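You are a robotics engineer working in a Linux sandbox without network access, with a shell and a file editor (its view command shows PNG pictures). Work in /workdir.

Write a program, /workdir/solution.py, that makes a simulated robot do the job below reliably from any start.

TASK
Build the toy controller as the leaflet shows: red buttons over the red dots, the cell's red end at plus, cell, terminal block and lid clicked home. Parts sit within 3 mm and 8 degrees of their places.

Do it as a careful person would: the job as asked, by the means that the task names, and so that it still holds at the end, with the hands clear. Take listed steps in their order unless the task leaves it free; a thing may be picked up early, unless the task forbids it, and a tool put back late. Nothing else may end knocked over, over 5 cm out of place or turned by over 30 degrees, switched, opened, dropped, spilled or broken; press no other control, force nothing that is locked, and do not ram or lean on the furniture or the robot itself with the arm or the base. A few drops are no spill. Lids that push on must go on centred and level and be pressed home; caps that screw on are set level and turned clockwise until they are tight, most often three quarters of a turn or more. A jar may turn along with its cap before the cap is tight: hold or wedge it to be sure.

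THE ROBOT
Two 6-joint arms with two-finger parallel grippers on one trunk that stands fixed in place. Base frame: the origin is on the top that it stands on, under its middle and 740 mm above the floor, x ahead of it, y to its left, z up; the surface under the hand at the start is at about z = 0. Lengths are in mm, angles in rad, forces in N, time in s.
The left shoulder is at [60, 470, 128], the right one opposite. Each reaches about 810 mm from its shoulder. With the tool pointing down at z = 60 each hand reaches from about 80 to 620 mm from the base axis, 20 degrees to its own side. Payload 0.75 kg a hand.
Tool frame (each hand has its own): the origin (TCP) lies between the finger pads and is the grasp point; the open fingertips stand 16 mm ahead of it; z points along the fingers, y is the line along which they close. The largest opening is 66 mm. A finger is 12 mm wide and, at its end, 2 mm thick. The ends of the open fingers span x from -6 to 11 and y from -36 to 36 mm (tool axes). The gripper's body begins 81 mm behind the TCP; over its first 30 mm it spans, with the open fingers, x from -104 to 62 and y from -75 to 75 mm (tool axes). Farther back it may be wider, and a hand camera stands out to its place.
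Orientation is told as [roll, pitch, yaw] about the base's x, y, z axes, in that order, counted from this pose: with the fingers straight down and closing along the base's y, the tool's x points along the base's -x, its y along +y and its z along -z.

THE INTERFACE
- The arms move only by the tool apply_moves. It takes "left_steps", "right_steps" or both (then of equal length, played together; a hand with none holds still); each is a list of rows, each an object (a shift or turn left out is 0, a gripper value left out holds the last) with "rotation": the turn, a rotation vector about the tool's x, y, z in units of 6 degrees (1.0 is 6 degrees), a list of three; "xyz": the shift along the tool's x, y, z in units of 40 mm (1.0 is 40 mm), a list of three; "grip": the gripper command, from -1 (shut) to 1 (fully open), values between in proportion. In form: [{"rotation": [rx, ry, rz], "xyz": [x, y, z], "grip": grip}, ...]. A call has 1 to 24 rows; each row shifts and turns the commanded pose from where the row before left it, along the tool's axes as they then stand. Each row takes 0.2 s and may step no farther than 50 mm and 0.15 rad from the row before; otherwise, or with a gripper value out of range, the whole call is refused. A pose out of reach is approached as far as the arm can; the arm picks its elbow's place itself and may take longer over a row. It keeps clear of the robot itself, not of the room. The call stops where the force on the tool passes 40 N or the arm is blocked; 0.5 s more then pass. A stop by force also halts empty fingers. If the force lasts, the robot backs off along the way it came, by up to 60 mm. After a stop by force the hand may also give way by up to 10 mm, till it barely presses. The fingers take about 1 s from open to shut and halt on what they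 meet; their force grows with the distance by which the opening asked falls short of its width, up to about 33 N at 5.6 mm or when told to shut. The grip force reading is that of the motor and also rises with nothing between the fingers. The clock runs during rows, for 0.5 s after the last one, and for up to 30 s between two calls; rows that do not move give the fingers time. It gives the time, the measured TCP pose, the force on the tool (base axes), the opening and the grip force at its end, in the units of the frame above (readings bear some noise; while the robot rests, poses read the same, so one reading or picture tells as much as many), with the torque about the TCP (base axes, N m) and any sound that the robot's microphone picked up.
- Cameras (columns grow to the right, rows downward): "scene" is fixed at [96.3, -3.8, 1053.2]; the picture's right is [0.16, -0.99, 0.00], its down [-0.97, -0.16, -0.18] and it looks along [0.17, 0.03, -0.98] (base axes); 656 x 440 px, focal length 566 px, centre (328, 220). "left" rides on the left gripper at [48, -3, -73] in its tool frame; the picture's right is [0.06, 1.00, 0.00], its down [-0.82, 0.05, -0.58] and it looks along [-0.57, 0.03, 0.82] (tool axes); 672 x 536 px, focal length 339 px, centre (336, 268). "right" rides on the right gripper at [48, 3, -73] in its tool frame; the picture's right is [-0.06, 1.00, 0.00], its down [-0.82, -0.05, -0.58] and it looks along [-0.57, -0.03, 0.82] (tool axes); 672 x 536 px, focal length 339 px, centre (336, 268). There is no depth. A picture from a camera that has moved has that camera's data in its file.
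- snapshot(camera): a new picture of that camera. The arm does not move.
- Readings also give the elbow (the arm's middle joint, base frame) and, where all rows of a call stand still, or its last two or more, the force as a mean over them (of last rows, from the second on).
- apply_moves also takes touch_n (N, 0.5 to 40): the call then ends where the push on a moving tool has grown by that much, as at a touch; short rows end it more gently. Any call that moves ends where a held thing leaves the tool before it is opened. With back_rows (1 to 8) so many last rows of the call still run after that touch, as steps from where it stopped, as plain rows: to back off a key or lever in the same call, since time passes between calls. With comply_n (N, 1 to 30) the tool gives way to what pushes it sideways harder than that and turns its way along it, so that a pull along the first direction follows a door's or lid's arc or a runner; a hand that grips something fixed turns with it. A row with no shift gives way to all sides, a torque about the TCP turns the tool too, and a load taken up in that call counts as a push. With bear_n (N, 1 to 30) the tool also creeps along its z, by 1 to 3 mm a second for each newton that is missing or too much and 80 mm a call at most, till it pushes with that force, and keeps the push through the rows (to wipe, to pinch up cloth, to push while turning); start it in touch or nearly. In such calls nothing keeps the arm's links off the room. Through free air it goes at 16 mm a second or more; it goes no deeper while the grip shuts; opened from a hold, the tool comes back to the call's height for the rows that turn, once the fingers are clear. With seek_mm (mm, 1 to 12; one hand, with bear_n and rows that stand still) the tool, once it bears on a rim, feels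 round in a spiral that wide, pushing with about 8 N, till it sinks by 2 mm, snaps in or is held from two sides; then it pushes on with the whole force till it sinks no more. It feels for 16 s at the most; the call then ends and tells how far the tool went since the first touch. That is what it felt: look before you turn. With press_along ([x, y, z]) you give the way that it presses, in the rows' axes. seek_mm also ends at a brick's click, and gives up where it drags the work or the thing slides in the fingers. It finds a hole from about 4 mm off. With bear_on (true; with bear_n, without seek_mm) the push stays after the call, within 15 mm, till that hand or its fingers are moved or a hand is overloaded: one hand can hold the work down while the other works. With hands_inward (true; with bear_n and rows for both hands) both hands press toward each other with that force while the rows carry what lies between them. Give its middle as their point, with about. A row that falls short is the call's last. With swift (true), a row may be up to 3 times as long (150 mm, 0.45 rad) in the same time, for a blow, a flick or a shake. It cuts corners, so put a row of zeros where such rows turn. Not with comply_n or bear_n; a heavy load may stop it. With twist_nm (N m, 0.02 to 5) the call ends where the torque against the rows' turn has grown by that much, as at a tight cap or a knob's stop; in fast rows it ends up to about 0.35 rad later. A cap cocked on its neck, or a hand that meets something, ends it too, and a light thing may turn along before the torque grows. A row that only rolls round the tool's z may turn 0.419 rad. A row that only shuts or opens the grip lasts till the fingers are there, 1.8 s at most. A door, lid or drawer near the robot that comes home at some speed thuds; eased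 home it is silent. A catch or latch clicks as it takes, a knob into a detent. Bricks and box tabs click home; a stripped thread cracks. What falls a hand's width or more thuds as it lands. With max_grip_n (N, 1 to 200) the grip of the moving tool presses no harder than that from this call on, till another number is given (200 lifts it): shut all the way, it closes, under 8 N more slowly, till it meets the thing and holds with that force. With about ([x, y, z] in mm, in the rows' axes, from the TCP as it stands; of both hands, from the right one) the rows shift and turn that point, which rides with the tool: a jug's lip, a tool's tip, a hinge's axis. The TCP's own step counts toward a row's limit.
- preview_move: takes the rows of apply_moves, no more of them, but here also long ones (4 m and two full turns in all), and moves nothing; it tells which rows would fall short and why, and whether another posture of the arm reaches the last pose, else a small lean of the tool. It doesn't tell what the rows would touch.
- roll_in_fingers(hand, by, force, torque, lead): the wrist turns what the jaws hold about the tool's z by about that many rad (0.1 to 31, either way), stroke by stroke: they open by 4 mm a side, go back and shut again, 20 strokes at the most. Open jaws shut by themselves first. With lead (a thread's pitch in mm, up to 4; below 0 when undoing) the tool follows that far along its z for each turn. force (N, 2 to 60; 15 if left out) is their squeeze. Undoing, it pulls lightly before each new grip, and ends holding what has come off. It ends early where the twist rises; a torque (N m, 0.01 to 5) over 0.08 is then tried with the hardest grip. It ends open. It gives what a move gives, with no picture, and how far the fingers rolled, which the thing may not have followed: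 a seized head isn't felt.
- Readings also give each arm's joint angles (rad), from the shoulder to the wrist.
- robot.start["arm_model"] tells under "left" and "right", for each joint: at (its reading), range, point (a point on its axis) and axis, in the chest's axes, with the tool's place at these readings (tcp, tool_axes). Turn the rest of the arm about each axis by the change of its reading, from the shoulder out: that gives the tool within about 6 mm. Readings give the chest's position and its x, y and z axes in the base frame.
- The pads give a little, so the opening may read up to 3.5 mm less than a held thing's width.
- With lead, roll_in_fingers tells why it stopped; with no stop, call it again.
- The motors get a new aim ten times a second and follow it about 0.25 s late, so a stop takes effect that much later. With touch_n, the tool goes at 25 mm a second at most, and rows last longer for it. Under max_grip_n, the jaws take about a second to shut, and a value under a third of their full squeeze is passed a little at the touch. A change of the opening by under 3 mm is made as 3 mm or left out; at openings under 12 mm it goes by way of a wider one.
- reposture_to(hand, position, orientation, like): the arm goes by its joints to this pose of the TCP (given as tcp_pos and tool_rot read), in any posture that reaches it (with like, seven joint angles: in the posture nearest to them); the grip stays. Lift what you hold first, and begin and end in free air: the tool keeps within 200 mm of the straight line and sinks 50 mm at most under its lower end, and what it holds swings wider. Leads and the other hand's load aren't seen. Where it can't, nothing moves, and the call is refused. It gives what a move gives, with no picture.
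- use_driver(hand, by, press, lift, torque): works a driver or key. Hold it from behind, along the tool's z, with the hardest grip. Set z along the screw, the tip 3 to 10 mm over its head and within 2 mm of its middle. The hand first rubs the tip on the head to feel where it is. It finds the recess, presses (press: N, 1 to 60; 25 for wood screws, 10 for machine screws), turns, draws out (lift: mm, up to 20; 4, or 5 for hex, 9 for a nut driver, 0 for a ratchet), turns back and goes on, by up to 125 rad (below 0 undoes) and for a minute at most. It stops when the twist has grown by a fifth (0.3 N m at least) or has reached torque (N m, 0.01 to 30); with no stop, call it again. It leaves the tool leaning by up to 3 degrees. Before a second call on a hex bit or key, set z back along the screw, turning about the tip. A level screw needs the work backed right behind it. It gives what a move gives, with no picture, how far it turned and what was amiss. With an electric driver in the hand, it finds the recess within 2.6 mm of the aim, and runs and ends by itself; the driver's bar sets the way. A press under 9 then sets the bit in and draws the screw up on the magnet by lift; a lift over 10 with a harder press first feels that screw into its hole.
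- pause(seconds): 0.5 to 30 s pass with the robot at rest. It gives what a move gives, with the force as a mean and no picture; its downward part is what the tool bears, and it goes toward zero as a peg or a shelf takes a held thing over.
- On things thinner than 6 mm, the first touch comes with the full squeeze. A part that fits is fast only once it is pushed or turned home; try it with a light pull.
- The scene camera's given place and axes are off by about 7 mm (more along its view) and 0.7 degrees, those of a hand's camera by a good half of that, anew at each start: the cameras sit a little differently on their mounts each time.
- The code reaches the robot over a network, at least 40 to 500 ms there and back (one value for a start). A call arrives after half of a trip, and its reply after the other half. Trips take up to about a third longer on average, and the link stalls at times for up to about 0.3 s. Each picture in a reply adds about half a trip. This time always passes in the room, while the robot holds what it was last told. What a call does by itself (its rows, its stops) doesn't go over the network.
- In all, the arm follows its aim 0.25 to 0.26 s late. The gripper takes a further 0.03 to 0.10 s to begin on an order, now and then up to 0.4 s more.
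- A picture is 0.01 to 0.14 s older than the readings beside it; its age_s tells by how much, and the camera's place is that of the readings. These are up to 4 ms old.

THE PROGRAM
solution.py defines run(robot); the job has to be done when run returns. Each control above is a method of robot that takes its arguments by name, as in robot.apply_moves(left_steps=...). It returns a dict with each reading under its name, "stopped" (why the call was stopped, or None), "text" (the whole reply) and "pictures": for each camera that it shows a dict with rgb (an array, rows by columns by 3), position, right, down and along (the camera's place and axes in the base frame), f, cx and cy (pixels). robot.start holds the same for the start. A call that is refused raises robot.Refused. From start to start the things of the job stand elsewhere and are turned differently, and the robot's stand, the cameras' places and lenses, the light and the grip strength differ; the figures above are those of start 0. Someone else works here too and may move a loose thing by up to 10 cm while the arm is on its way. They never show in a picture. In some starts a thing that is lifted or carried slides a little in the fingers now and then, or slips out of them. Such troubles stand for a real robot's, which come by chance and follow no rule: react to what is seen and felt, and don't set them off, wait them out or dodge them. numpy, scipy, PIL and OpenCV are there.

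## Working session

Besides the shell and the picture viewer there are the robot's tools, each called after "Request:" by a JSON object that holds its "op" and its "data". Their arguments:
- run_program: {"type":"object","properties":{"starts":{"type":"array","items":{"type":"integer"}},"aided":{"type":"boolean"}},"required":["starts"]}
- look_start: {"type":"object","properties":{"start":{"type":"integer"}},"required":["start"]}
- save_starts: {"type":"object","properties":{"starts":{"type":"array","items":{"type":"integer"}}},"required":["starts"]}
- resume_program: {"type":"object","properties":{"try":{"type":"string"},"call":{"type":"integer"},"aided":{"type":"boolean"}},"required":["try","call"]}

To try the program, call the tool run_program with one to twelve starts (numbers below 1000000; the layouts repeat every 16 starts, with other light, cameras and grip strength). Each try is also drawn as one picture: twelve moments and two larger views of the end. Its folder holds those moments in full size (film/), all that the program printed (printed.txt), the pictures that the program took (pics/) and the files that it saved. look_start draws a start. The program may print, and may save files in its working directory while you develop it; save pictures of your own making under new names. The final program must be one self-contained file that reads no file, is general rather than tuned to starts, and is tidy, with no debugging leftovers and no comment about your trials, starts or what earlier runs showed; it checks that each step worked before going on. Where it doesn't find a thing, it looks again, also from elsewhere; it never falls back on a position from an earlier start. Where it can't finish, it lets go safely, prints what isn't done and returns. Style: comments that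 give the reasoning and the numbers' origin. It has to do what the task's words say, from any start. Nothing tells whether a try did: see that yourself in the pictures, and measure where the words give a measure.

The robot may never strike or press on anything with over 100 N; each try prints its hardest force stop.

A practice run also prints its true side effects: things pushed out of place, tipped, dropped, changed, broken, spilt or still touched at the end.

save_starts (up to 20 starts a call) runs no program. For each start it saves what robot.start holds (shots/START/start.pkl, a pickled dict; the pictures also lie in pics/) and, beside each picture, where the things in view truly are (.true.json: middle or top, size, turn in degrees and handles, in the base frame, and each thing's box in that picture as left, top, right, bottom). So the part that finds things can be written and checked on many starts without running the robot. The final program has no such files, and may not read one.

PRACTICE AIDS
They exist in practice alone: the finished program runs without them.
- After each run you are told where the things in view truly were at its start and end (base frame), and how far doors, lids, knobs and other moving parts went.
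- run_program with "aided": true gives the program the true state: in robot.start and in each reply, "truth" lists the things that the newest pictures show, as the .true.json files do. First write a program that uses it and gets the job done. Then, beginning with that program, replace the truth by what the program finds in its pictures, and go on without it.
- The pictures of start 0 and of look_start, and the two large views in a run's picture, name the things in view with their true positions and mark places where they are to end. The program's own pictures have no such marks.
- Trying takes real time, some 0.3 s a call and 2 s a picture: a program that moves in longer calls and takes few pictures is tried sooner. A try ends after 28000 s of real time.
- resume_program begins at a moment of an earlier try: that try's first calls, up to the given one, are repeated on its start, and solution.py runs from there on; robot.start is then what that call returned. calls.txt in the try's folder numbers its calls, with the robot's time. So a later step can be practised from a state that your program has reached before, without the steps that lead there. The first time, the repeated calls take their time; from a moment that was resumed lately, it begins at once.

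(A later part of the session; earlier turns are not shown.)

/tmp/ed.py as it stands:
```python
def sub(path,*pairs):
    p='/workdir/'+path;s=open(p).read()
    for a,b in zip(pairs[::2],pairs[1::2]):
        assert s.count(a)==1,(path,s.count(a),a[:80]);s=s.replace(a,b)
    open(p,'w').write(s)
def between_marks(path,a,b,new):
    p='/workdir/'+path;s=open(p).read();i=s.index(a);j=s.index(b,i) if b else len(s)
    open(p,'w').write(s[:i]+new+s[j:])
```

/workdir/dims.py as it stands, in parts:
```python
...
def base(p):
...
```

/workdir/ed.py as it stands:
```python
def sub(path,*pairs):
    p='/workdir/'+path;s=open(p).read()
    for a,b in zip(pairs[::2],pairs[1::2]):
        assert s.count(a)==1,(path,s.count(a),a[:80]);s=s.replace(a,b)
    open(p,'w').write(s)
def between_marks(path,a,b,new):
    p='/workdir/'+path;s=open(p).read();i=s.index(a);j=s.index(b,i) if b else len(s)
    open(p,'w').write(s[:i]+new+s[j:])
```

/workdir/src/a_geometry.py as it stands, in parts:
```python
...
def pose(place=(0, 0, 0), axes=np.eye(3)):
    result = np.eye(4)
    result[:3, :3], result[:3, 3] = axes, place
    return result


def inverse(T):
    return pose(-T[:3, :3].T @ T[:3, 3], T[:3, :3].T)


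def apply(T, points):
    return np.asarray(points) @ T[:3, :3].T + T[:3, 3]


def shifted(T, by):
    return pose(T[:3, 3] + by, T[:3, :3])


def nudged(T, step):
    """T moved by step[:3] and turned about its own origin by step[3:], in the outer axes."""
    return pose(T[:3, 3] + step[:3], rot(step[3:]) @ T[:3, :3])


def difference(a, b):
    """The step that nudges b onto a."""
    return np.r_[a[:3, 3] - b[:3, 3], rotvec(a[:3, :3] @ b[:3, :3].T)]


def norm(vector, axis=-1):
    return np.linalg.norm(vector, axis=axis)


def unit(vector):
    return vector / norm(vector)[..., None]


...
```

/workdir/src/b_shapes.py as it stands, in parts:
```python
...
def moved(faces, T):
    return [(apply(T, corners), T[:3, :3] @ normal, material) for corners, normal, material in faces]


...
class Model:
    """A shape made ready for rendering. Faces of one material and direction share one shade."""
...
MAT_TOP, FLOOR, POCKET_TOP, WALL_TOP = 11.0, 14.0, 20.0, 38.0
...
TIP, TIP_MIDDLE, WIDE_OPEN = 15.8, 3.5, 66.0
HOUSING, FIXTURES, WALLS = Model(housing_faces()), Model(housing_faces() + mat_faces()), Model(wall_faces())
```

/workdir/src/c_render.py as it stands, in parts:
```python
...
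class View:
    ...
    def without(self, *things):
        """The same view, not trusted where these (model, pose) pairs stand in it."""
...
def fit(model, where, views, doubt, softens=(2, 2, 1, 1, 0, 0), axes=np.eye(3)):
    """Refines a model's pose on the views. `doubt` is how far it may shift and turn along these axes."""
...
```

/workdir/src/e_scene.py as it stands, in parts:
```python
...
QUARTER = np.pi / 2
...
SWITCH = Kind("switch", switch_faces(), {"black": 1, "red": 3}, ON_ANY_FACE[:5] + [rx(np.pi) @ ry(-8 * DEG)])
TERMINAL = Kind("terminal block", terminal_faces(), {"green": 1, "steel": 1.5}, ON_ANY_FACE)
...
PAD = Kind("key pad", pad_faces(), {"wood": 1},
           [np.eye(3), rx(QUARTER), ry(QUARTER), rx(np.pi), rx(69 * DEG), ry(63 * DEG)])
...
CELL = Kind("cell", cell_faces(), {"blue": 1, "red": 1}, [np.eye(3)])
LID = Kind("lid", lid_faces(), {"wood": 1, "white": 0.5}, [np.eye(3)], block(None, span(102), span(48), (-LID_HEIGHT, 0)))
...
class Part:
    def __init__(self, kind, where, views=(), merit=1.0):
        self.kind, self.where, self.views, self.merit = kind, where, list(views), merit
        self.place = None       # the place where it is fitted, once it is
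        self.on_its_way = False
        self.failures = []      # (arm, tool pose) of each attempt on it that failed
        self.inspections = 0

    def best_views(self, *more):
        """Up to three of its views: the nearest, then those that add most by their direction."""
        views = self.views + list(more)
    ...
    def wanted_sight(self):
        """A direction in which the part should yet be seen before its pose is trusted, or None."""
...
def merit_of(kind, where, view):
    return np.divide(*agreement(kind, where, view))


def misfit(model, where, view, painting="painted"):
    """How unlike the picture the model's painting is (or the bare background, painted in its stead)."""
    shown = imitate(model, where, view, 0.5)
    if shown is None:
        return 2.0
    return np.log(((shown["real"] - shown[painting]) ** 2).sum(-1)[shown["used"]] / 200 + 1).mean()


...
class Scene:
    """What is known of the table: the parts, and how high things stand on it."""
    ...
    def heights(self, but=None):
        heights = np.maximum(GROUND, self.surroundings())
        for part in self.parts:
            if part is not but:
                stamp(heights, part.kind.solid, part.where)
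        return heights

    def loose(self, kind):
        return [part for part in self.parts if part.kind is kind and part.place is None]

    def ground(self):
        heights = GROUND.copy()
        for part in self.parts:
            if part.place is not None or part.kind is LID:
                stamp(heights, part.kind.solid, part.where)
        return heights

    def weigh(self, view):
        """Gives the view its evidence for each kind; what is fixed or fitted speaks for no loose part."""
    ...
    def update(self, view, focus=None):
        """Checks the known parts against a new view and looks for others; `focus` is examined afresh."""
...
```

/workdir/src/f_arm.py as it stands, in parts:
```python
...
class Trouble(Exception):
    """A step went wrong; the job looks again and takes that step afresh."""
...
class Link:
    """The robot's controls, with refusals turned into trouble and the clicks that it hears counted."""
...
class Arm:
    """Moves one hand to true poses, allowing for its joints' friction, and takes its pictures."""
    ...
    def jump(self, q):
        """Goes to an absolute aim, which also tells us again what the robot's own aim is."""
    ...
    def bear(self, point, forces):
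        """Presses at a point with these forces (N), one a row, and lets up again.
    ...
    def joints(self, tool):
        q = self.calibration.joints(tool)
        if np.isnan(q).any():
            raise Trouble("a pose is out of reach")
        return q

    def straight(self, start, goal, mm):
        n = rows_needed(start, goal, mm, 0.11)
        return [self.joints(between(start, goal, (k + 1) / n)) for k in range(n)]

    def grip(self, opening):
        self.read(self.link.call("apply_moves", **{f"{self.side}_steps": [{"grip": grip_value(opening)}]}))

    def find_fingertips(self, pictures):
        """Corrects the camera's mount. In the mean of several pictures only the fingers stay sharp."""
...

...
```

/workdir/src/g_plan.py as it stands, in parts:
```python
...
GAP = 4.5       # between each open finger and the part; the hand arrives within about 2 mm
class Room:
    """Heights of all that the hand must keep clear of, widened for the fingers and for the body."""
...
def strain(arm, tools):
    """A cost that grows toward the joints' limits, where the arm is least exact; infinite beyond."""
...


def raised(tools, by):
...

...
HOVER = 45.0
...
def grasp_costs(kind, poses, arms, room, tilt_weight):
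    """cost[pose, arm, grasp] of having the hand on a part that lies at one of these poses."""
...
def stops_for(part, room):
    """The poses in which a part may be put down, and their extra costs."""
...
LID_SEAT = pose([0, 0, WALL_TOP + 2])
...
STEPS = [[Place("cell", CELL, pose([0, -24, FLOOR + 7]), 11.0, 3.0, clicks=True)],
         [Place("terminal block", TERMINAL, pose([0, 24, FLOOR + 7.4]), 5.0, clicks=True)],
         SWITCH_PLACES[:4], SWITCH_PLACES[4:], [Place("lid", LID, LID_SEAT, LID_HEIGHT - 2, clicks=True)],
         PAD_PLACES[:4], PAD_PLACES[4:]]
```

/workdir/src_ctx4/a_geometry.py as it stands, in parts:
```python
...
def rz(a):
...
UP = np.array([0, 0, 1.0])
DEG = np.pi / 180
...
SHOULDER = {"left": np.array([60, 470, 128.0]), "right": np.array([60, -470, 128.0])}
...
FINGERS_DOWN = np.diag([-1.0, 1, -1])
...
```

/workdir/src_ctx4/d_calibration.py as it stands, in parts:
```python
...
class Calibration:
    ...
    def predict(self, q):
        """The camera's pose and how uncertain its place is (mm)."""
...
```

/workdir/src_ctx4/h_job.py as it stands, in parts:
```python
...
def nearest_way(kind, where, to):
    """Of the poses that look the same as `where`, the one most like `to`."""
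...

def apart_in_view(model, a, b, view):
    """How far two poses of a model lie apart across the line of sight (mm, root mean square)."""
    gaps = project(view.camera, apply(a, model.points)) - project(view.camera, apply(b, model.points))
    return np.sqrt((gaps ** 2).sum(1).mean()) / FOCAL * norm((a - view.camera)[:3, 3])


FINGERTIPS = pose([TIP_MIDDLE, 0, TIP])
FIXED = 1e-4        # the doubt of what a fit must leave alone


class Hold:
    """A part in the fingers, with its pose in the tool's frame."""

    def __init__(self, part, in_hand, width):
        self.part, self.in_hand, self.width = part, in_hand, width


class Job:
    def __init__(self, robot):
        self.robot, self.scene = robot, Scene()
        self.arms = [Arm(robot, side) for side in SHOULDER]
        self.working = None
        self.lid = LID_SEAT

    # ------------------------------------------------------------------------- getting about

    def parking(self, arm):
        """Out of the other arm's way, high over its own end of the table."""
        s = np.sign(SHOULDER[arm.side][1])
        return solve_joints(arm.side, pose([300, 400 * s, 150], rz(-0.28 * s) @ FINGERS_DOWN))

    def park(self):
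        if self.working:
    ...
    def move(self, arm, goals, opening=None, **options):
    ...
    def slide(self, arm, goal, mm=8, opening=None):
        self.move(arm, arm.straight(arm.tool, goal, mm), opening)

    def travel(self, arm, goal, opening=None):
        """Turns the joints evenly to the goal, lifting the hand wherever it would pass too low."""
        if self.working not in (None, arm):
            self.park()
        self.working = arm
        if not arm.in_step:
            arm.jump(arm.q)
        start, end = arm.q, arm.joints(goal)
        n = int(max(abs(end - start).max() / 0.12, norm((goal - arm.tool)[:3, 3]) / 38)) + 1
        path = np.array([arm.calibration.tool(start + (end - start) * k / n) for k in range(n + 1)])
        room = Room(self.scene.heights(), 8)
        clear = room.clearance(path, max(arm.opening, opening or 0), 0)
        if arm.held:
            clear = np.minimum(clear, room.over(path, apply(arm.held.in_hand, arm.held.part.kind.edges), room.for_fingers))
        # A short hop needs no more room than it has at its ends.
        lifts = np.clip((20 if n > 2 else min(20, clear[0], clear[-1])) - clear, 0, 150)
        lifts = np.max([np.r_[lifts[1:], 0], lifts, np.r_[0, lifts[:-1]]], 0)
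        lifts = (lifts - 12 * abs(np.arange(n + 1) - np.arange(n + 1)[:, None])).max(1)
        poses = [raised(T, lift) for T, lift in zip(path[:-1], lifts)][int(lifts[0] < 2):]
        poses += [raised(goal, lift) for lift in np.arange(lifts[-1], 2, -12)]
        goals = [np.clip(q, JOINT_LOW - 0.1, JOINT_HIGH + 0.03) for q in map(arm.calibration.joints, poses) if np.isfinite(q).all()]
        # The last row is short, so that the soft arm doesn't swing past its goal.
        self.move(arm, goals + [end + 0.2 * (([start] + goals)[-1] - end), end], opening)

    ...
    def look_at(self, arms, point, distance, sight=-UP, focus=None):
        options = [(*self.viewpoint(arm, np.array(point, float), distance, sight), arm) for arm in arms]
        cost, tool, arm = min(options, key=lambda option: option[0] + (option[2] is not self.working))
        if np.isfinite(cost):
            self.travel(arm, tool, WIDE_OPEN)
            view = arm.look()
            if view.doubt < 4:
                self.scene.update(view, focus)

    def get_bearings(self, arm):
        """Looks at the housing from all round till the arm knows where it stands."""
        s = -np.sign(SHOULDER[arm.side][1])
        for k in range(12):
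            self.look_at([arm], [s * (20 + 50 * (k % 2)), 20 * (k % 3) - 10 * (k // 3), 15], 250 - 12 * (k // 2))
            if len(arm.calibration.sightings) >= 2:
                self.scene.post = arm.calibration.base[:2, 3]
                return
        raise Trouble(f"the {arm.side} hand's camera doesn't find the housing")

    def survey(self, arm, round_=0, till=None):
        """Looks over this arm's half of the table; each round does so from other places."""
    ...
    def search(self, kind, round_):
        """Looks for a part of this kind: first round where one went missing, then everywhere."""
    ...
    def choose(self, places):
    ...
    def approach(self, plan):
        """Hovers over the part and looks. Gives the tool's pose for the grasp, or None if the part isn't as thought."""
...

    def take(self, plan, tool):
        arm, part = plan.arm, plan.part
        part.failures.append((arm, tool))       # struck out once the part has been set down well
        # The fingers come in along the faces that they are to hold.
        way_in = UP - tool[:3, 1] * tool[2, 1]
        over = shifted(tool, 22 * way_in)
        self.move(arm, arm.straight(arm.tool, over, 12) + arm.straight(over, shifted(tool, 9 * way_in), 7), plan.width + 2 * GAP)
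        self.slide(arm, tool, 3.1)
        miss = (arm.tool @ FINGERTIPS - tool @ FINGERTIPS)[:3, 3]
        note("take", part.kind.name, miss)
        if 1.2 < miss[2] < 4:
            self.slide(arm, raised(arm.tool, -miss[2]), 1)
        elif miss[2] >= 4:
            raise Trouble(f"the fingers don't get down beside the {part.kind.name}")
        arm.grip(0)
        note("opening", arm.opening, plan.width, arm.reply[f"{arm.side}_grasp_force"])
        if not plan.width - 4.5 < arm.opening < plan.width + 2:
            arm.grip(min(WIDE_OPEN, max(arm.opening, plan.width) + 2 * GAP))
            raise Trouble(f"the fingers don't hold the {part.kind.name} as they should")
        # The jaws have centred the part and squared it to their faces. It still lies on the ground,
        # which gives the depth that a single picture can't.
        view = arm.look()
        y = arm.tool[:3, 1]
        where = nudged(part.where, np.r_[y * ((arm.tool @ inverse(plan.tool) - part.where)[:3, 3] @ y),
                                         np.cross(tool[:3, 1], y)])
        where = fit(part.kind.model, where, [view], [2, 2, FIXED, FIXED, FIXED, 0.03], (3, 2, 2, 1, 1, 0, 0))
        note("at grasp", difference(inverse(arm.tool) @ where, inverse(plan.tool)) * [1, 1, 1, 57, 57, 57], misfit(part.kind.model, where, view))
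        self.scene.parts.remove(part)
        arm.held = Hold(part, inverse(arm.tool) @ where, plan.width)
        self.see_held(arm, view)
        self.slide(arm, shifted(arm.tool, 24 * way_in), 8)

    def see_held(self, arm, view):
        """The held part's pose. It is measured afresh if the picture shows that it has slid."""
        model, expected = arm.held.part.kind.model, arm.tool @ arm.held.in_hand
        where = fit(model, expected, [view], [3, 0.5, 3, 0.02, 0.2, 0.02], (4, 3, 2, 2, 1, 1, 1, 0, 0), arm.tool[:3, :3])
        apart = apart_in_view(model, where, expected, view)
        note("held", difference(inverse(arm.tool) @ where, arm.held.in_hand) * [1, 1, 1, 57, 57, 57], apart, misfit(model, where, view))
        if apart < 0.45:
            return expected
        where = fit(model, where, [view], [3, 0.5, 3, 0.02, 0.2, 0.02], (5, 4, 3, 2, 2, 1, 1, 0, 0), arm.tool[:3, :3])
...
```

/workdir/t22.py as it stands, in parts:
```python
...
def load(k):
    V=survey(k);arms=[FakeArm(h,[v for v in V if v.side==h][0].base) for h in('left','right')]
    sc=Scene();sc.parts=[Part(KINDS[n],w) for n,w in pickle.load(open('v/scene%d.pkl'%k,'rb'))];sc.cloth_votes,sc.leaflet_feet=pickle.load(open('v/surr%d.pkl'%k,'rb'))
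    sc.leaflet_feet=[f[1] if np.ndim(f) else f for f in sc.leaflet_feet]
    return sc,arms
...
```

```bash
cd /workdir && export OMP_NUM_THREADS=1 OPENBLAS_NUM_THREADS=1 && python3 - <<'E'
from ed import *
between_marks('src/h_job.py','def apart_in_view','    # ------------------------------------------------------------------------- getting about','''FINGERTIPS = pose([TIP_MIDDLE, 0, TIP])
FIXED = 1e-4        # the doubt of what a fit must leave alone
# Six newtons down and three round and round: enough to slide down a lead-in against the joints'
# friction, and well short of the nine that drag the mat.
WIGGLE = [[0, 0, -3], [0, 0, -6]] + [rz(k * 45 * DEG) @ [3, 0, -6] for k in range(16)] + [[0, 0, -6]] * 2


class Hold:
    """A part in the fingers: the plan that it was taken for, and its pose in the tool's frame."""

    def __init__(self, plan, in_hand):
        self.part, self.grasp, self.width, self.in_hand = plan.part, plan.grasp, plan.width, in_hand


class Job:
    def __init__(self, robot):
        self.link, self.scene = Link(robot), Scene()
        self.arms = [Arm(self.link, side) for side in SHOULDER]
        self.working = None
        self.lid = LID_SEAT

''')
sub('src/h_job.py',
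'''        self.move(arm, arm.straight(arm.tool, goal, mm), opening)
''','''        self.move(arm, arm.straight(arm.tool, goal, mm), opening)

    def lower(self, arm, goal, mm, free=True):
        """The last bit of a way down, in short rows."""
        self.move(arm, arm.straight(arm.tool, goal, mm), onward=True, free=free)
''',
'''        if not arm.in_step:
            arm.jump(arm.q)
        start, end''','''        start, end''',
'''                self.scene.update(view, focus)
''','''                self.scene.update(view, focus)
                return view
        return None
''',
'''self.scene.post = arm.calibration.base[:2, 3]''','''self.scene.base = arm.calibration.base''')
between_marks('src/h_job.py','    def take(self, plan, tool):',None,'''    def take(self, plan, tool):
        arm, part = plan.arm, plan.part
        part.failures.append((arm, tool))       # struck out once the part has been set down well
        # The fingers come in along the faces that they are to hold.
        way_in = UP - tool[:3, 1] * tool[2, 1]
        over = shifted(tool, 22 * way_in)
        self.move(arm, arm.straight(arm.tool, over, 12) + arm.straight(over, shifted(tool, 9 * way_in), 7), plan.width + 2 * GAP)
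        self.lower(arm, tool, 3.1)
        miss = (arm.tool @ FINGERTIPS - tool @ FINGERTIPS)[:3, 3]
        note("take", part.kind.name, miss)
        if 1.2 < miss[2] < 4:
            self.lower(arm, raised(arm.tool, -miss[2]), 1)
        elif miss[2] >= 4:
            raise Trouble(f"the fingers don't get down beside the {part.kind.name}")
        arm.grip(0)
        note("opening", arm.opening, plan.width, arm.reply[f"{arm.side}_grasp_force"])
        where = self.see_grasped(plan, tool) if plan.width - 4.5 < arm.opening < plan.width + 2 else None
        if where is None:
            arm.grip(max(arm.opening, plan.width) + 2 * GAP)
            raise Trouble(f"the fingers don't hold the {part.kind.name} as they should")
        self.scene.parts.remove(part)
        arm.held = Hold(plan, inverse(arm.tool) @ where)
        self.slide(arm, shifted(arm.tool, 24 * way_in), 8)

    def see_grasped(self, plan, tool):
        """The pose of a part that has just been gripped, or None if it doesn't look as it should.

        The jaws have centred the part and squared it to their faces, and it still rests on the
        ground. That leaves its shift along the faces, which a single picture tells well.
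        """
        arm, part, view = plan.arm, plan.part, plan.arm.look()
        y = arm.tool[:3, 1]
        where = nudged(part.where, np.r_[y * ((arm.tool @ inverse(plan.tool) - part.where)[:3, 3] @ y),
                                         np.cross(tool[:3, 1], y)])
        along = unit(np.cross(y, UP))
        doubt = [2, 1, FIXED, FIXED, FIXED, 0.03] if part.kind is LID else [2] + [FIXED] * 5
        found = fit(part.kind.model, where, [view], doubt, (4, 3, 2, 2, 1, 1, 0, 0), np.c_[along, np.cross(UP, along), UP])
        self.scene.weigh(view)
        note("at grasp", difference(inverse(arm.tool) @ found, inverse(plan.tool)) * [1, 1, 1, 57, 57, 57], (found - where)[:3, 3] @ along, merit_of(part.kind, found, view), misfit(part.kind.model, found, view))
        return found if merit_of(part.kind, found, view) > 0.3 else None

    def see_held(self, arm, view):
        """The held part's pose. It is changed only if the picture shows that the part has slid."""
        kind, expected = arm.held.part.kind, arm.tool @ arm.held.in_hand
        # The wide lid shows its whole pose in one picture; a small part only its place in the picture.
        doubt = [2, 0.5, 2, 0.02, 0.1, 0.05] if kind is LID else [FIXED, 0.3, 3, FIXED, FIXED, FIXED]
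        where = fit(kind.model, expected, [view], doubt, (4, 3, 2, 2, 1, 1, 1, 0, 0), arm.tool[:3, :3])
        note("held", difference(inverse(arm.tool) @ where, arm.held.in_hand) * [1, 1, 1, 57, 57, 57], misfit(kind.model, where, view), misfit(kind.model, expected, view))
        if kind is not LID and norm((where - expected)[:3, 3]) < 1.2:
            return expected
        arm.held.in_hand = inverse(arm.tool) @ where
        return where

    def let_go(self, arm, where, place=None):
        """Opens the fingers on a part that now lies at `where`, and lifts them clear."""
        part, width, arm.held = arm.held.part, arm.held.width, None
        part.where, part.place, part.views, part.inspections = where, place, [], 0
        self.scene.parts.append(part)
        arm.grip(width + 2 * GAP)
        self.slide(arm, raised(arm.tool, HOVER), 12)

    def put_down(self, arm, where):
        part = arm.held.part
        self.travel(arm, raised(where, 22) @ inverse(arm.held.in_hand))
        self.see_held(arm, arm.look())
        goal = where @ inverse(arm.held.in_hand)
        self.slide(arm, raised(goal, 7), 8)
        self.lower(arm, raised(goal, -0.5), 2.6, free=False)
        note("put down", (arm.tool @ arm.held.in_hand - where)[:3, 3])
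        part.on_its_way = True
        self.let_go(arm, where)
        self.scene.update(arm.look(), part)

    def set_aside(self, arm):
        """Puts the held part on a free spot, or else back where it was taken."""
        part, room = arm.held.part, Room(self.scene.heights())
        stops, extra = stops_for(part, room)
        costs = grasp_costs(part.kind, stops, [arm], room, 0.3)[:, 0, arm.held.grasp] + extra
        self.put_down(arm, stops[costs.argmin()] if np.isfinite(costs).any() else part.where)

    # ------------------------------------------------------------------------- fitting

    def seat_in_view(self, place, view, where):
        """Where the view shows the place's seat to be, going by the walls round it. Its part is at `where`."""
        on_lid = place.kind is PAD
        model, frame, seen = (LID.model, LID_SEAT, self.lid) if on_lid else (HOUSING, np.eye(4), np.eye(4))
        middle = place.seat[:3, 3] * [1, 1, 0] + UP * (0 if on_lid else POCKET_TOP)
        near = [face for face in model.faces if norm(face[0].mean(0) - middle) < 48 or place.kind is LID]
        hiding = [(part.kind.model, part.where) for part in self.scene.parts if part.place and (part.kind is PAD) == on_lid]
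        found = fit(Model(moved(near, pose(-middle))), seen @ pose(middle), [view.without((place.kind.model, where), *hiding)],
                    [0.7, 0.7, FIXED, FIXED, FIXED, 0.002], (2, 1, 1, 0))
        note("fixture", difference(found, seen @ pose(middle))[:2], view.doubt)
        return nearest_way(place.kind, found @ pose(-middle) @ inverse(frame) @ place.seat, where)

    def sight_held(self, arm, place):
        """Takes a picture and gives the poses of the held part and of its seat."""
        view = arm.look()
        where = self.see_held(arm, view)
        return where, self.seat_in_view(place, view, where)

    def line_up(self, arm, place, aside):
        """Brings the part to just over the rim of its place. Gives how high it then is over its seat.

        Friction makes small corrections erratic. So each try backs off and comes down with every
        joint going the same way as before; the arm then errs alike, and the error can be trimmed off.
        """
        edges = place.kind.edges
        foot = edges[edges[:, 2] < edges[:, 2].min() + 0.3]
        over = aside * unit(np.cross(arm.tool[:3, 1], UP)) + (place.depth + 2.5) * UP
        _, seat = self.sight_held(arm, place)
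        tool = shifted(seat, over) @ inverse(arm.held.in_hand)
        back = arm.joints(raised(tool, 8)) - arm.joints(tool)
        back, trim = np.copysign(np.maximum(abs(back), 0.008), back), np.zeros(6)
        for k in range(6):
            goal = arm.joints(tool) + trim
            self.move(arm, [goal + share * back for share in (1.2, 1, 0.6, 0.3, 0.1, 0)], free=False)
            where, seat = self.sight_held(arm, place)
            gaps = apply(where, foot) - apply(shifted(seat, over), foot)
            note("align", k, difference(where, shifted(seat, over)) * [1, 1, 1, 57, 57, 57], abs(gaps[:, :2]).max())
            if abs(gaps[:, :2]).max() < 0.5 + 0.1 * k and np.ptp(gaps[:, 2]) < 1.5:
                break
            trim += (arm.joints(tool) - arm.q) * (0.9 if k == 0 else 0.6)
            tool = shifted(seat, over) @ inverse(arm.held.in_hand)
        return (where - seat)[2, 3]

    def set_in(self, arm, place):
        """Lowers the held part into its place, and gives the seat's pose.

        What is least sure is the part's shift along the fingers' faces, so later tries aim to either side.
        """
        clicks = self.link.clicks
        for aside in (0, 0, 1.2, -1.2):
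            height = self.line_up(arm, place, aside)
            self.lower(arm, raised(arm.tool, place.short - height - 0.7 * (place.kind is not PAD)), 2, free=False)
            for wiggled in (False, True):
                where, seat = self.sight_held(arm, place)
                error = difference(where, seat)
                note("down", wiggled, error * [1, 1, 1, 57, 57, 57], arm.reply[f"{arm.side}_ft_force"], self.link.clicks - clicks)
                enough = place.depth / 2 + 0.3 if wiggled else max(place.short + 1.5, place.depth / 3)
                if self.link.clicks > clicks or error[2] < enough and norm(error[3:]) < 5 * DEG:
                    return seat
                if not wiggled:
                    arm.bear(where[:3, 3], WIGGLE)
            self.slide(arm, raised(arm.tool, place.depth + 8), 6)
        raise Trouble(f"the {place.kind.name} doesn't go into its place")

    def push_home(self, arm, point, clicks):
        """Pushes down harder and harder till a click is heard. The parts take 8 to 15 N."""
        for force in (10, 16, 22, 28):
            if self.link.clicks == clicks:
                arm.bear(point, [-share * force * UP for share in (0.3, 0.6, 0.8, 1, 1, 1)])
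                note("push", force, (arm.tool @ FINGERTIPS)[:3, 3], self.link.clicks - clicks)

    def insert(self, plan):
        arm, part, place = plan.arm, plan.part, plan.place
        high = max(place.depth + 12, WALL_TOP + 6 - place.seat[2, 3] - part.kind.edges[:, 2].min())
        self.travel(arm, raised(plan.goal, high - place.short) @ inverse(arm.held.in_hand))
        clicks, seat = self.link.clicks, raised(plan.goal, -place.short)
        try:
            seat = self.set_in(arm, place)
            if place.clicks and not place.short:
                self.push_home(arm, seat[:3, 3], clicks)
        except Trouble:
            if self.link.clicks == clicks:      # what has clicked is never pulled at: the housing would come along
                raise
        part.clicked = self.link.clicks > clicks
        self.let_go(arm, seat, place)

    def press(self, part):
        """Presses on the middle of the part's top with the shut fingers till it clicks."""
        top = part.where[:3, 3] + UP * part.kind.model.points[:, 2].max()
        # The tips' long side lies across the part, where it can't slip off a round back.
        tools = np.array([pose(top, rz(s * QUARTER) @ FINGERS_DOWN) @ inverse(FINGERTIPS) for s in (-1, 1)])
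        costs = [strain(arm, tools) + 0.3 * (arm is not self.working) for arm in self.arms]
        a, k = np.unravel_index(np.argmin(costs), (2, 2))
        arm, tool, clicks = self.arms[a], tools[k], self.link.clicks
        part.presses += 1
        self.travel(arm, raised(tool, 22), 0)
        arm.look()
        self.slide(arm, raised(tool, 10), 6)
        self.lower(arm, tool, 3, free=False)
        self.push_home(arm, top, clicks)
        part.clicked = self.link.clicks > clicks
        self.slide(arm, raised(arm.tool, HOVER), 12)

    def inspect(self, step):
        """Looks at a step's parts from two sides. One that doesn't sit right counts as loose again."""
        parts = [part for part in self.scene.parts if part.place in step]
        middle = np.mean([place.seat[:3, 3] for place in step], 0)
        views = [self.look_at(self.arms, middle, 190 if step[0].kind is LID else 150, unit(np.array([x, -0.1, -1])))
                 for x in (-0.35, 0.35)]
        if None in views:
            raise Trouble("the work can't be looked at")
        for part in parts:
            place, part.place = part.place, None
            others = [(other.kind.model, other.where) for other in parts if other is not part]
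            seat = self.seat_in_view(place, views[-1], part.where)
            where = fit(part.kind.model, seat, [view.without(*others) for view in views],
                        [1, 1, 2, 0.1, 0.1, 0.05], (4, 3, 2, 2, 1, 1, 0))
            self.scene.parts.remove(part)
            for view in views:
                self.scene.weigh(view)
            self.scene.parts.append(part)
            merit = np.mean([merit_of(part.kind, where, view) for view in views])
            error = difference(nearest_way(part.kind, where, seat), seat)
            note("RESULT", place.name, error * [1, 1, 1, 57, 57, 57], merit, part.clicked)
            # The task allows 3 mm and 8 degrees; a part that is in its pocket at all is much nearer.
            if merit > 0.4 and (part.clicked or norm(error[:3]) < 2 and norm(error[3:]) < 6 * DEG):
                part.place = place
                if part.kind is LID:
                    self.lid = nearest_way(LID, where, LID_SEAT)
            part.where = where
        return not self.open_places(step)

    # ------------------------------------------------------------------------- the whole

    def recover(self, troubles):
        """After trouble: lifts the hand clear, puts down what it still holds, and looks at the spot."""
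        arm = self.working
        if arm is None:
            return
        spot = (arm.tool @ FINGERTIPS)[:3, 3]
        if arm.held and arm.opening < arm.held.width / 3:
            self.scene.missed.append((arm.held.part.kind, spot))
            arm.held = None
        if spot[2] < 80:
            with contextlib.suppress(Trouble):
                self.slide(arm, raised(arm.tool, 40), 10)
        if troubles > 1:
            arm.jump(self.parking(arm))
        if arm.held:
            self.set_aside(arm)
        self.look_at(self.arms, spot * [1, 1, 0] + 15 * UP, 210)

    def advance(self, places, attempt):
        """Does the next thing toward filling one of these places."""
        kind = places[0].kind
        if not self.scene.loose(kind):
            return self.search(kind, attempt + 1)
        plan = self.choose(places)
        part, sight = plan.part, plan.part.wanted_sight()
        note("PLAN", kind.name, part.where[:3, 3], part.where[2, :3], part.merit, plan.arm.side, plan.place and plan.place.name, plan.cost, sight, plan.arm.reply["t"], plan.width, np.arccos(-(plan.goal @ plan.tool)[2, 2]) * 57)
        if sight is not None or not np.isfinite(plan.cost):
            part.inspections += 1
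            return self.look_at(self.arms, part.where[:3, 3], 160, -UP if sight is None else sight, part)
        tool = self.approach(plan)
        if tool is not None:
            self.take(plan, tool)
            if plan.place:
                self.insert(plan)
            else:
                plan.part.failures.clear()
                self.put_down(plan.arm, plan.goal)

    def open_places(self, step):
        return [place for place in step if not any(part.place is place for part in self.scene.parts)]

    def do_step(self, step):
        """Works at one step of the leaflet till it is seen to be done, or the tries are used up."""
        troubles = 0
        for attempt in range(10 * len(step) + 12):
            try:
                if troubles:
                    self.recover(troubles)
                troubles = 0
                unheard = [part for part in self.scene.parts
                           if part.place in step and part.place.clicks and not part.clicked and part.presses < 2]
                if self.open_places(step):
                    self.advance(self.open_places(step), attempt)
                elif unheard:
                    self.press(unheard[0])
                elif self.inspect(step):
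                    return True
            except Trouble as trouble:
                note("TROUBLE", trouble)
                troubles += 1
        return False

    def work(self):
        for arm in self.arms:
            arm.find_fingertips([self.link.start["pictures"][arm.side]["rgb"]])
            arm.jump(self.parking(arm))
        for arm in self.arms[::-1]:
            self.get_bearings(arm)
            self.survey(arm)
        note("found", [sum(p.kind is kind for p in self.scene.parts) for kind in (CELL, TERMINAL, SWITCH, LID, PAD)])
        for step in STEPS:
            if not self.do_step(step):
                break
        self.park()
''')
sub('src/e_scene.py','''        self.inspections = 0

''','''        self.inspections = 0
        self.clicked, self.presses = False, 0

''')
sub('src/h_job.py','''part.where, part.place, part.views, part.inspections = where, place, [], 0''','''part.where, part.place, part.views, part.inspections, part.presses = where, place, [], 0, 0''')
E
cat > dev/logger.py <<'E'
import pickle,time,traceback
np.set_printoptions(suppress=True,linewidth=200,precision=2)
LOG=[]
class Spy:
    def __init__(s,robot): s._r=robot;s.start=robot.start;s.Refused=robot.Refused;LOG.append(('start',{},{a:b for a,b in robot.start.items() if a!='pictures'}))
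    def __getattr__(s,name):
        def call(**k):
            r=getattr(s._r,name)(**k);LOG.append((name,k,{a:b for a,b in r.items() if a!='pictures'}));return r
        return call
def save_log():
    pickle.dump(LOG,open('light.pkl','wb'))
_out=open('debug.txt','w',buffering=1);_print=print
def print(*a,**k): _print(*a,**k,file=_out)
E
cat > dev/run.py <<'E'
class Cap(BaseException): pass
WALL,TROUBLES,T0,COUNT=1500,6,time.time(),[0]
def note(*a):
    print(*[round(float(x),2) if isinstance(x,(float,np.floating)) else x for x in a])
    if a[0]=='TROUBLE': COUNT[0]+=1
    if a[0] in('PLAN','TROUBLE') and (COUNT[0]>TROUBLES or time.time()-T0>WALL): raise Cap()
_look=Arm.look
def look(self):
    n=len(self.calibration.sightings);pred=self.calibration.predict(self.reading)[0];v=_look(self);good=len(self.calibration.sightings)>n
    print('   look #%d'%sum(e[0]=='snapshot' for e in LOG),self.side,'grid' if good else 'NOGRID',difference(v.camera,pred)[:3],'call',sum(e[0] not in('view','start') for e in LOG),'cpu %.0f'%time.process_time())
    LOG.append(('view',dict(side=self.side,tag=('look',),camera=v.camera,gains=self.gains,good=good,opening=self.opening,eye=self.calibration.eye,base=self.calibration.base,q=self.q,held=self.held and (self.held.part.kind.name,self.held.in_hand)),{}))
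    if len(LOG)%40<2: save_log()
    return v
Arm.look=look
_read=Arm.read
def read(self,reply):
    odd=[l for l in reply['text'].split('\n') if not l.startswith(('left_','right_','chest','t:','left joints','right joints'))]
    if odd and reply.get('t',0)>0: print('   TEXT',' | '.join(odd)[:250])
    _read(self,reply)
Arm.read=read
import os
START=int(os.getcwd().split('start')[-1]) if 'start' in os.getcwd() else -1
def run(robot):
    job=Job(Spy(robot))
    try: job.work()
    except Cap: _print('CAPPED')
    except Exception: traceback.print_exc();traceback.print_exc(file=_out)
    save_log();print('END');_print('wall %.0f cpu %.0f troubles %d'%(time.time()-T0,time.process_time(),COUNT[0]))
E
cat > dev/short.py <<'E'
S=list(STEPS)
STEPS[:]={0:[S[0],S[1]],9:[S[0],S[1]],1:[S[2]],3:[S[3]],4:[S[4],S[5]],8:[S[4],S[6]]}[START]
E
python3 build.py dev/logger.py dev/run.py dev/short.py && cat slib.py && sed -i 's/sc=Scene();sc.parts/sc=Scene();sc.base=arms[0].calibration.base;sc.parts/' t22.py && (timeout 500 python3 t22.py 11 6 14 4 2>&1 | tail)
```

```text
1987 lines
exec(open('/workdir/lib0.py').read())
def survey(k):
    d=('runs/006_start%d' if k in(6,14) else 'runs/007_start%d')%k
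    L=pickle.load(open('/workdir/'+d+'/log.pkl','rb'));out=[];truth=[]
    for i,(n,kw,r) in enumerate(L):
        if n=='view':
            snap=L[i-1][2];rgb=np.asarray(snap['pictures'][kw['side']]['rgb'],np.float32)*kw['gains']
            fingers=render(Model(finger_faces(kw['opening'],85)),inverse(kw['eye']))[0]>0
            v=View(kw['camera'],rgb,~grow(fingers,4));v.tag=kw['tag'];v.side=kw['side'];v.good=kw['good'];v.truth=snap.get('truth',[]);v.base=kw['base'];v.eye=kw['eye'];v.q=kw['q'];out.append(v)
    for v in out:
        v.base=[u for u in out if u.side==v.side][-1].base
    return out
SURV=[0,1,3,4,6,7,8,9,10,11,12,13,14,15]
def show(v,g=1.3): return np.clip(v.rgb*g,0,255).astype(np.uint8)[...,::-1].copy()
11 yh 16 c:L2/0=2.1 t~:L0/0=6.3 t~:L40/50w=4.1 t:L0/0=0.7 s:L0/0=0.6 s:L0/0=0.7 s:L0/0=0.7 s:L1/0=0.7 s:L0/0=0.8 s:L0/0=0.9 s:L10/10=1.3 s~:L11/10w=3.2 s:R0/0=0.9 l:L10/10w=0.8 k:R9/10w=0.7 k:R10/10=0.7 k:R10/10=0.9 k:R20/20w=1.1 k:R0/0=0.4 k:R0/0=0.4 k:R0/0w=0.5 k~:R48/40w=10.0 k:R50/40w=3.5 19s
6 yh 7 c:L0/0=2.0 t~:L40/50w=4.2 t:L0/0=0.7 s:L1/0=0.6 s:L1/0=0.7 s:L0/0=0.7 s:L1/0=0.7 s:L2/0=0.8 s:L10/10=1.3 s:L26/10=2.4 s~:L11/10w=3.2 s:R0/0=0.8 l:L10/10w=1.0 k:R9/10w=0.7 k:R10/10=0.7 k:R10/10=1.0 k:R21/20w=1.1 k:R10/10=0.6 k:R40/50w=4.8 k:R40/50w=3.9 k~:R20/20=6.9 k:R50/40w=3.4 17s
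14 yh -35 c:L1/0=2.5 t~:L0/0=6.6 t~:L40/50w=4.4 t:L0/0w=1.0 s:L0/0=0.7 s:L0/0=0.7 s:L1/0=0.7 s:L0/0=0.7 s:L9/10=1.2 s:L8/20=2.0 s~:L20/20=7.2 s~:L40/50=3.9 s:R0/0=0.9 s~:L0/0w=8.3 s~:L40/50w=4.9 s:R0/0=0.9 l:R10/10w=0.9 k:R0/0w=0.5 k:R0/0=0.5 k:R10/10=0.6 k:R9/10w=0.7 k:R0/0=0.4 k:R0/0=0.7 k~:R40/50w=8.4 k:R50/40w=3.3 STUCK key pad [[271.0, 38.0, 17.0]] 24s
4 yh 14 c:L3/0=2.2 t~:L1/0=6.4 t~:L40/50w=4.2 t:L0/0=0.7 s:L0/0=0.6 s:L0/0=0.7 s:L1/0=0.7 s:L0/0=0.7 s:R0/0=0.7 s:L0/0=0.8 s:L1/0=1.1 s~:L0/0w=7.2 s~:L40/50w=4.6 s:L0/0=1.1 l:R21/20w=1.2 k:R10/10w=0.7 k:R10/10=0.7 k:R20/20=1.0 k:R21/20w=1.2 k:R0/0=0.4 k:R0/0=0.5 k:R0/0=0.8 k:R0/0=0.9 16s
```

Request:
{"op": "run_program", "data": {"starts": [1,3,4,8,0], "aided": true}}

```text
start 1: the program ran to its end; ended at 278 s after 151 calls; force stops 0; side effects: none; picture: runs/015_start1/film.png
truly, at the start (base frame, mm): large micro switch middle [279.0, 199.0, 20.0], turned 132.0 degrees; large micro switch middle [164.0, 162.0, 9.0], turned -41.0 degrees; large micro switch middle [208.0, 67.0, 20.0], turned 77.0 degrees; large micro switch middle [308.0, 270.0, 9.0], turned -88.0 degrees; large micro switch middle [320.0, 97.0, 20.0], turned 136.0 degrees; large micro switch middle [522.0, 62.0, 5.0], turned -98.0 degrees; large micro switch middle [428.0, 213.0, 20.0], turned 137.0 degrees; large micro switch middle [321.0, 48.0, 20.0], turned -101.0 degrees; wooden key pad middle [345.0, -312.0, 21.0], turned -43.0 degrees; wooden key pad middle [417.0, -245.0, 21.0], turned -179.0 degrees; wooden key pad middle [427.0, -378.0, 21.0], turned 169.0 degrees; wooden key pad middle [450.0, -336.0, 21.0], turned -174.0 degrees; wooden key pad middle [297.0, -238.0, 21.0], turned 24.0 degrees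; wooden key pad middle [303.0, -412.0, 21.0], turned 83.0 degrees; wooden key pad middle [256.0, -335.0, 21.0], turned 122.0 degrees; wooden key pad middle [318.0, -350.0, 21.0], turned -46.0 degrees
truly, at the end (base frame, mm): large micro switch middle [305.0, -27.0, 23.0], turned 0.0 degrees; large micro switch middle [164.0, 162.0, 9.0], turned -41.0 degrees; large micro switch middle [208.0, 67.0, 20.0], turned 77.0 degrees; large micro switch middle [282.0, -50.0, 23.0], turned -90.0 degrees; large micro switch middle [259.0, -27.0, 23.0], turned -180.0 degrees; large micro switch middle [522.0, 62.0, 5.0], turned -98.0 degrees; large micro switch middle [282.0, -4.0, 23.0], turned 90.0 degrees; large micro switch middle [321.0, 48.0, 20.0], turned -101.0 degrees; wooden key pad middle [345.0, -312.0, 21.0], turned -43.0 degrees; wooden key pad middle [417.0, -245.0, 21.0], turned -179.0 degrees; wooden key pad middle [427.0, -378.0, 21.0], turned 169.0 degrees; wooden key pad middle [450.0, -336.0, 21.0], turned -174.0 degrees; wooden key pad middle [297.0, -238.0, 21.0], turned 24.0 degrees; wooden key pad middle [303.0, -412.0, 21.0], turned 83.0 degrees; wooden key pad middle [256.0, -335.0, 21.0], turned 122.0 degrees; wooden key pad middle [318.0, -350.0, 21.0], turned -46.0 degrees
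wall 436 cpu 62 troubles 0

start 3: the program ran to its end; ended at 258 s after 152 calls; force stops 0; side effects: none; picture: runs/015_start3/film.png
truly, at the start (base frame, mm): large micro switch middle [189.0, 220.0, 9.0], turned -65.0 degrees; large micro switch middle [220.0, 168.0, 20.0], turned 97.0 degrees; large micro switch middle [151.0, 83.0, 9.0], turned 163.0 degrees; large micro switch middle [220.0, 275.0, 9.0], turned -60.0 degrees; large micro switch middle [325.0, 113.0, 20.0], turned -105.0 degrees; large micro switch middle [390.0, 152.0, 20.0], turned -53.0 degrees; large micro switch middle [487.0, 46.0, 20.0], turned -118.0 degrees; large micro switch middle [486.0, 209.0, 20.0], turned 75.0 degrees; wooden key pad middle [268.0, -250.0, 21.0], turned -90.0 degrees; wooden key pad middle [472.0, -247.0, 21.0], turned 28.0 degrees; wooden key pad middle [465.0, -333.0, 21.0], turned 21.0 degrees; wooden key pad middle [434.0, -395.0, 21.0], turned -114.0 degrees; wooden key pad middle [316.0, -305.0, 21.0], turned -144.0 degrees; wooden key pad middle [455.0, -288.0, 21.0], turned 124.0 degrees; wooden key pad middle [376.0, -332.0, 21.0], turned -116.0 degrees; wooden key pad middle [349.0, -409.0, 21.0], turned 127.0 degrees
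truly, at the end (base frame, mm): large micro switch middle [189.0, 220.0, 9.0], turned -65.0 degrees; large micro switch middle [220.0, 168.0, 20.0], turned 97.0 degrees; large micro switch middle [307.0, -143.0, 23.0], turned 0.0 degrees; large micro switch middle [220.0, 275.0, 9.0], turned -60.0 degrees; large micro switch middle [261.0, -143.0, 23.0], turned -180.0 degrees; large micro switch middle [284.0, -166.0, 23.0], turned -90.0 degrees; large micro switch middle [487.0, 46.0, 20.0], turned -118.0 degrees; large micro switch middle [284.0, -120.0, 23.0], turned 90.0 degrees; wooden key pad middle [268.0, -250.0, 21.0], turned -90.0 degrees; wooden key pad middle [472.0, -247.0, 21.0], turned 28.0 degrees; wooden key pad middle [465.0, -333.0, 21.0], turned 21.0 degrees; wooden key pad middle [434.0, -395.0, 21.0], turned -114.0 degrees; wooden key pad middle [316.0, -305.0, 21.0], turned -144.0 degrees; wooden key pad middle [455.0, -288.0, 21.0], turned 124.0 degrees; wooden key pad middle [376.0, -332.0, 21.0], turned -116.0 degrees; wooden key pad middle [349.0, -409.0, 21.0], turned 127.0 degrees
wall 391 cpu 48 troubles 0

start 4: the program ran to its end; ended at 873 s after 602 calls; force stops 0; side effects: pad key6 is still touched; picture: runs/015_start4/film.png
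truly, at the start (base frame, mm): large micro switch middle [215.0, 388.0, 9.0], turned -123.0 degrees; large micro switch middle [179.0, 172.0, 5.0], turned -83.0 degrees; large micro switch middle [166.0, 225.0, 9.0], turned -87.0 degrees; large micro switch middle [178.0, 336.0, 5.0], turned -124.0 degrees; large micro switch middle [405.0, 225.0, 20.0], turned -1.0 degrees; large micro switch middle [361.0, 169.0, 20.0], turned 177.0 degrees; large micro switch middle [439.0, 167.0, 20.0], turned 169.0 degrees; large micro switch middle [495.0, 161.0, 20.0], turned 0.0 degrees; wooden key pad middle [254.0, -227.0, 21.0], turned 180.0 degrees; wooden key pad middle [409.0, -183.0, 21.0], turned -74.0 degrees; wooden key pad middle [368.0, -217.0, 21.0], turned 60.0 degrees; wooden key pad middle [311.0, -239.0, 21.0], turned -59.0 degrees; wooden key pad middle [409.0, -333.0, 10.0], turned 158.0 degrees; rechargeable cell middle [296.0, 213.0, 18.0], turned -156.0 degrees; terminal block middle [487.0, 189.0, 17.0], turned 3.0 degrees; controller lid middle [459.0, -2.0, 22.0], turned -98.0 degrees
truly, at the end (base frame, mm): large micro switch middle [215.0, 388.0, 9.0], turned -123.0 degrees; large micro switch middle [179.0, 172.0, 5.0], turned -83.0 degrees; large micro switch middle [166.0, 225.0, 9.0], turned -87.0 degrees; large micro switch middle [178.0, 336.0, 5.0], turned -124.0 degrees; large micro switch middle [405.0, 225.0, 20.0], turned -1.0 degrees; large micro switch middle [361.0, 169.0, 20.0], turned 177.0 degrees; large micro switch middle [439.0, 167.0, 20.0], turned 169.0 degrees; large micro switch middle [495.0, 161.0, 20.0], turned 0.0 degrees; wooden key pad middle [377.0, -197.0, 21.0], turned 150.0 degrees; wooden key pad middle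 [282.0, 102.0, 40.0], turned 0.0 degrees; wooden key pad middle [450.0, -213.0, 18.0], turned -39.0 degrees; wooden key pad middle [283.0, 42.0, 40.0], turned 0.0 degrees; wooden key pad middle [313.0, 72.0, 40.0], turned 90.0 degrees; wooden key pad middle [280.0, 100.0, 75.0], turned 180.0 degrees; wooden key pad middle [374.0, -149.0, 20.0], turned -30.0 degrees; wooden key pad middle [252.0, 72.0, 40.0], turned -90.0 degrees
CAPPED
wall 1731 cpu 123 troubles 6

start 8: the program ran to its end; ended at 249 s after 152 calls; force stops 0; side effects: none; picture: runs/015_start8/film.png
truly, at the start (base frame, mm): large micro switch middle [302.0, 275.0, 5.0], turned 23.0 degrees; large micro switch middle [204.0, 158.0, 20.0], turned 161.0 degrees; large micro switch middle [164.0, 127.0, 9.0], turned -62.0 degrees; large micro switch middle [292.0, 293.0, 9.0], turned -60.0 degrees; large micro switch middle [431.0, 29.0, 20.0], turned -41.0 degrees; large micro switch middle [445.0, 86.0, 20.0], turned -86.0 degrees; large micro switch middle [409.0, 95.0, 20.0], turned 82.0 degrees; large micro switch middle [481.0, 170.0, 20.0], turned 140.0 degrees; wooden key pad middle [426.0, -347.0, 21.0], turned -155.0 degrees; wooden key pad middle [342.0, -420.0, 21.0], turned 39.0 degrees; wooden key pad middle [380.0, -330.0, 21.0], turned -60.0 degrees; wooden key pad middle [435.0, -270.0, 21.0], turned -166.0 degrees; wooden key pad middle [383.0, -268.0, 21.0], turned -122.0 degrees; wooden key pad middle [401.0, -424.0, 21.0], turned 40.0 degrees; wooden key pad middle [290.0, -414.0, 21.0], turned -52.0 degrees; wooden key pad middle [479.0, -280.0, 21.0], turned -143.0 degrees
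truly, at the end (base frame, mm): large micro switch middle [302.0, 275.0, 5.0], turned 23.0 degrees; large micro switch middle [204.0, 158.0, 20.0], turned 161.0 degrees; large micro switch middle [164.0, 127.0, 9.0], turned -62.0 degrees; large micro switch middle [292.0, 293.0, 9.0], turned -60.0 degrees; large micro switch middle [431.0, 29.0, 20.0], turned -41.0 degrees; large micro switch middle [445.0, 86.0, 20.0], turned -86.0 degrees; large micro switch middle [409.0, 95.0, 20.0], turned 82.0 degrees; large micro switch middle [481.0, 170.0, 20.0], turned 140.0 degrees; wooden key pad middle [284.0, -174.0, 40.0], turned -180.0 degrees; wooden key pad middle [342.0, -420.0, 21.0], turned 39.0 degrees; wooden key pad middle [380.0, -330.0, 21.0], turned -60.0 degrees; wooden key pad middle [313.0, -144.0, 40.0], turned -89.0 degrees; wooden key pad middle [253.0, -144.0, 40.0], turned -89.0 degrees; wooden key pad middle [401.0, -424.0, 21.0], turned 40.0 degrees; wooden key pad middle [290.0, -414.0, 21.0], turned -52.0 degrees; wooden key pad middle [284.0, -114.0, 40.0], turned -180.0 degrees
wall 415 cpu 64 troubles 0

start 0: the program ran to its end; ended at 240 s after 129 calls; force stops 0; side effects: none; picture: runs/015_start0/film.png
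truly, at the start (base frame, mm): large micro switch middle [303.0, 322.0, 20.0], turned 154.0 degrees; large micro switch middle [169.0, 199.0, 9.0], turned -59.0 degrees; large micro switch middle [208.0, 250.0, 20.0], turned -80.0 degrees; large micro switch middle [313.0, 376.0, 5.0], turned 166.0 degrees; large micro switch middle [355.0, 312.0, 20.0], turned 177.0 degrees; large micro switch middle [336.0, 147.0, 20.0], turned 100.0 degrees; large micro switch middle [463.0, 216.0, 20.0], turned -5.0 degrees; large micro switch middle [374.0, 269.0, 20.0], turned -96.0 degrees; wooden key pad middle [268.0, -150.0, 21.0], turned -90.0 degrees; wooden key pad middle [290.0, -192.0, 21.0], turned -69.0 degrees; wooden key pad middle [453.0, -174.0, 21.0], turned 14.0 degrees; wooden key pad middle [431.0, -204.0, 21.0], turned -166.0 degrees; wooden key pad middle [399.0, -307.0, 21.0], turned 167.0 degrees; wooden key pad middle [362.0, -153.0, 21.0], turned -145.0 degrees; wooden key pad middle [375.0, -242.0, 21.0], turned 147.0 degrees; rechargeable cell middle [348.0, 211.0, 18.0], turned 20.0 degrees
truly, at the end (base frame, mm): large micro switch middle [303.0, 322.0, 20.0], turned 154.0 degrees; large micro switch middle [169.0, 199.0, 9.0], turned -59.0 degrees; large micro switch middle [208.0, 250.0, 20.0], turned -80.0 degrees; large micro switch middle [313.0, 376.0, 5.0], turned 166.0 degrees; large micro switch middle [355.0, 312.0, 20.0], turned 177.0 degrees; large micro switch middle [336.0, 147.0, 20.0], turned 100.0 degrees; large micro switch middle [463.0, 216.0, 20.0], turned -5.0 degrees; large micro switch middle [374.0, 269.0, 20.0], turned -96.0 degrees; wooden key pad middle [268.0, -150.0, 21.0], turned -90.0 degrees; wooden key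 pad middle [290.0, -192.0, 21.0], turned -69.0 degrees; wooden key pad middle [453.0, -174.0, 21.0], turned 14.0 degrees; wooden key pad middle [301.0, -320.0, 21.0], turned -118.0 degrees; wooden key pad middle [431.0, -204.0, 21.0], turned -166.0 degrees; wooden key pad middle [399.0, -307.0, 21.0], turned 167.0 degrees; wooden key pad middle [362.0, -153.0, 21.0], turned -145.0 degrees; wooden key pad middle [375.0, -242.0, 21.0], turned 147.0 degrees
wall 396 cpu 61 troubles 0
```

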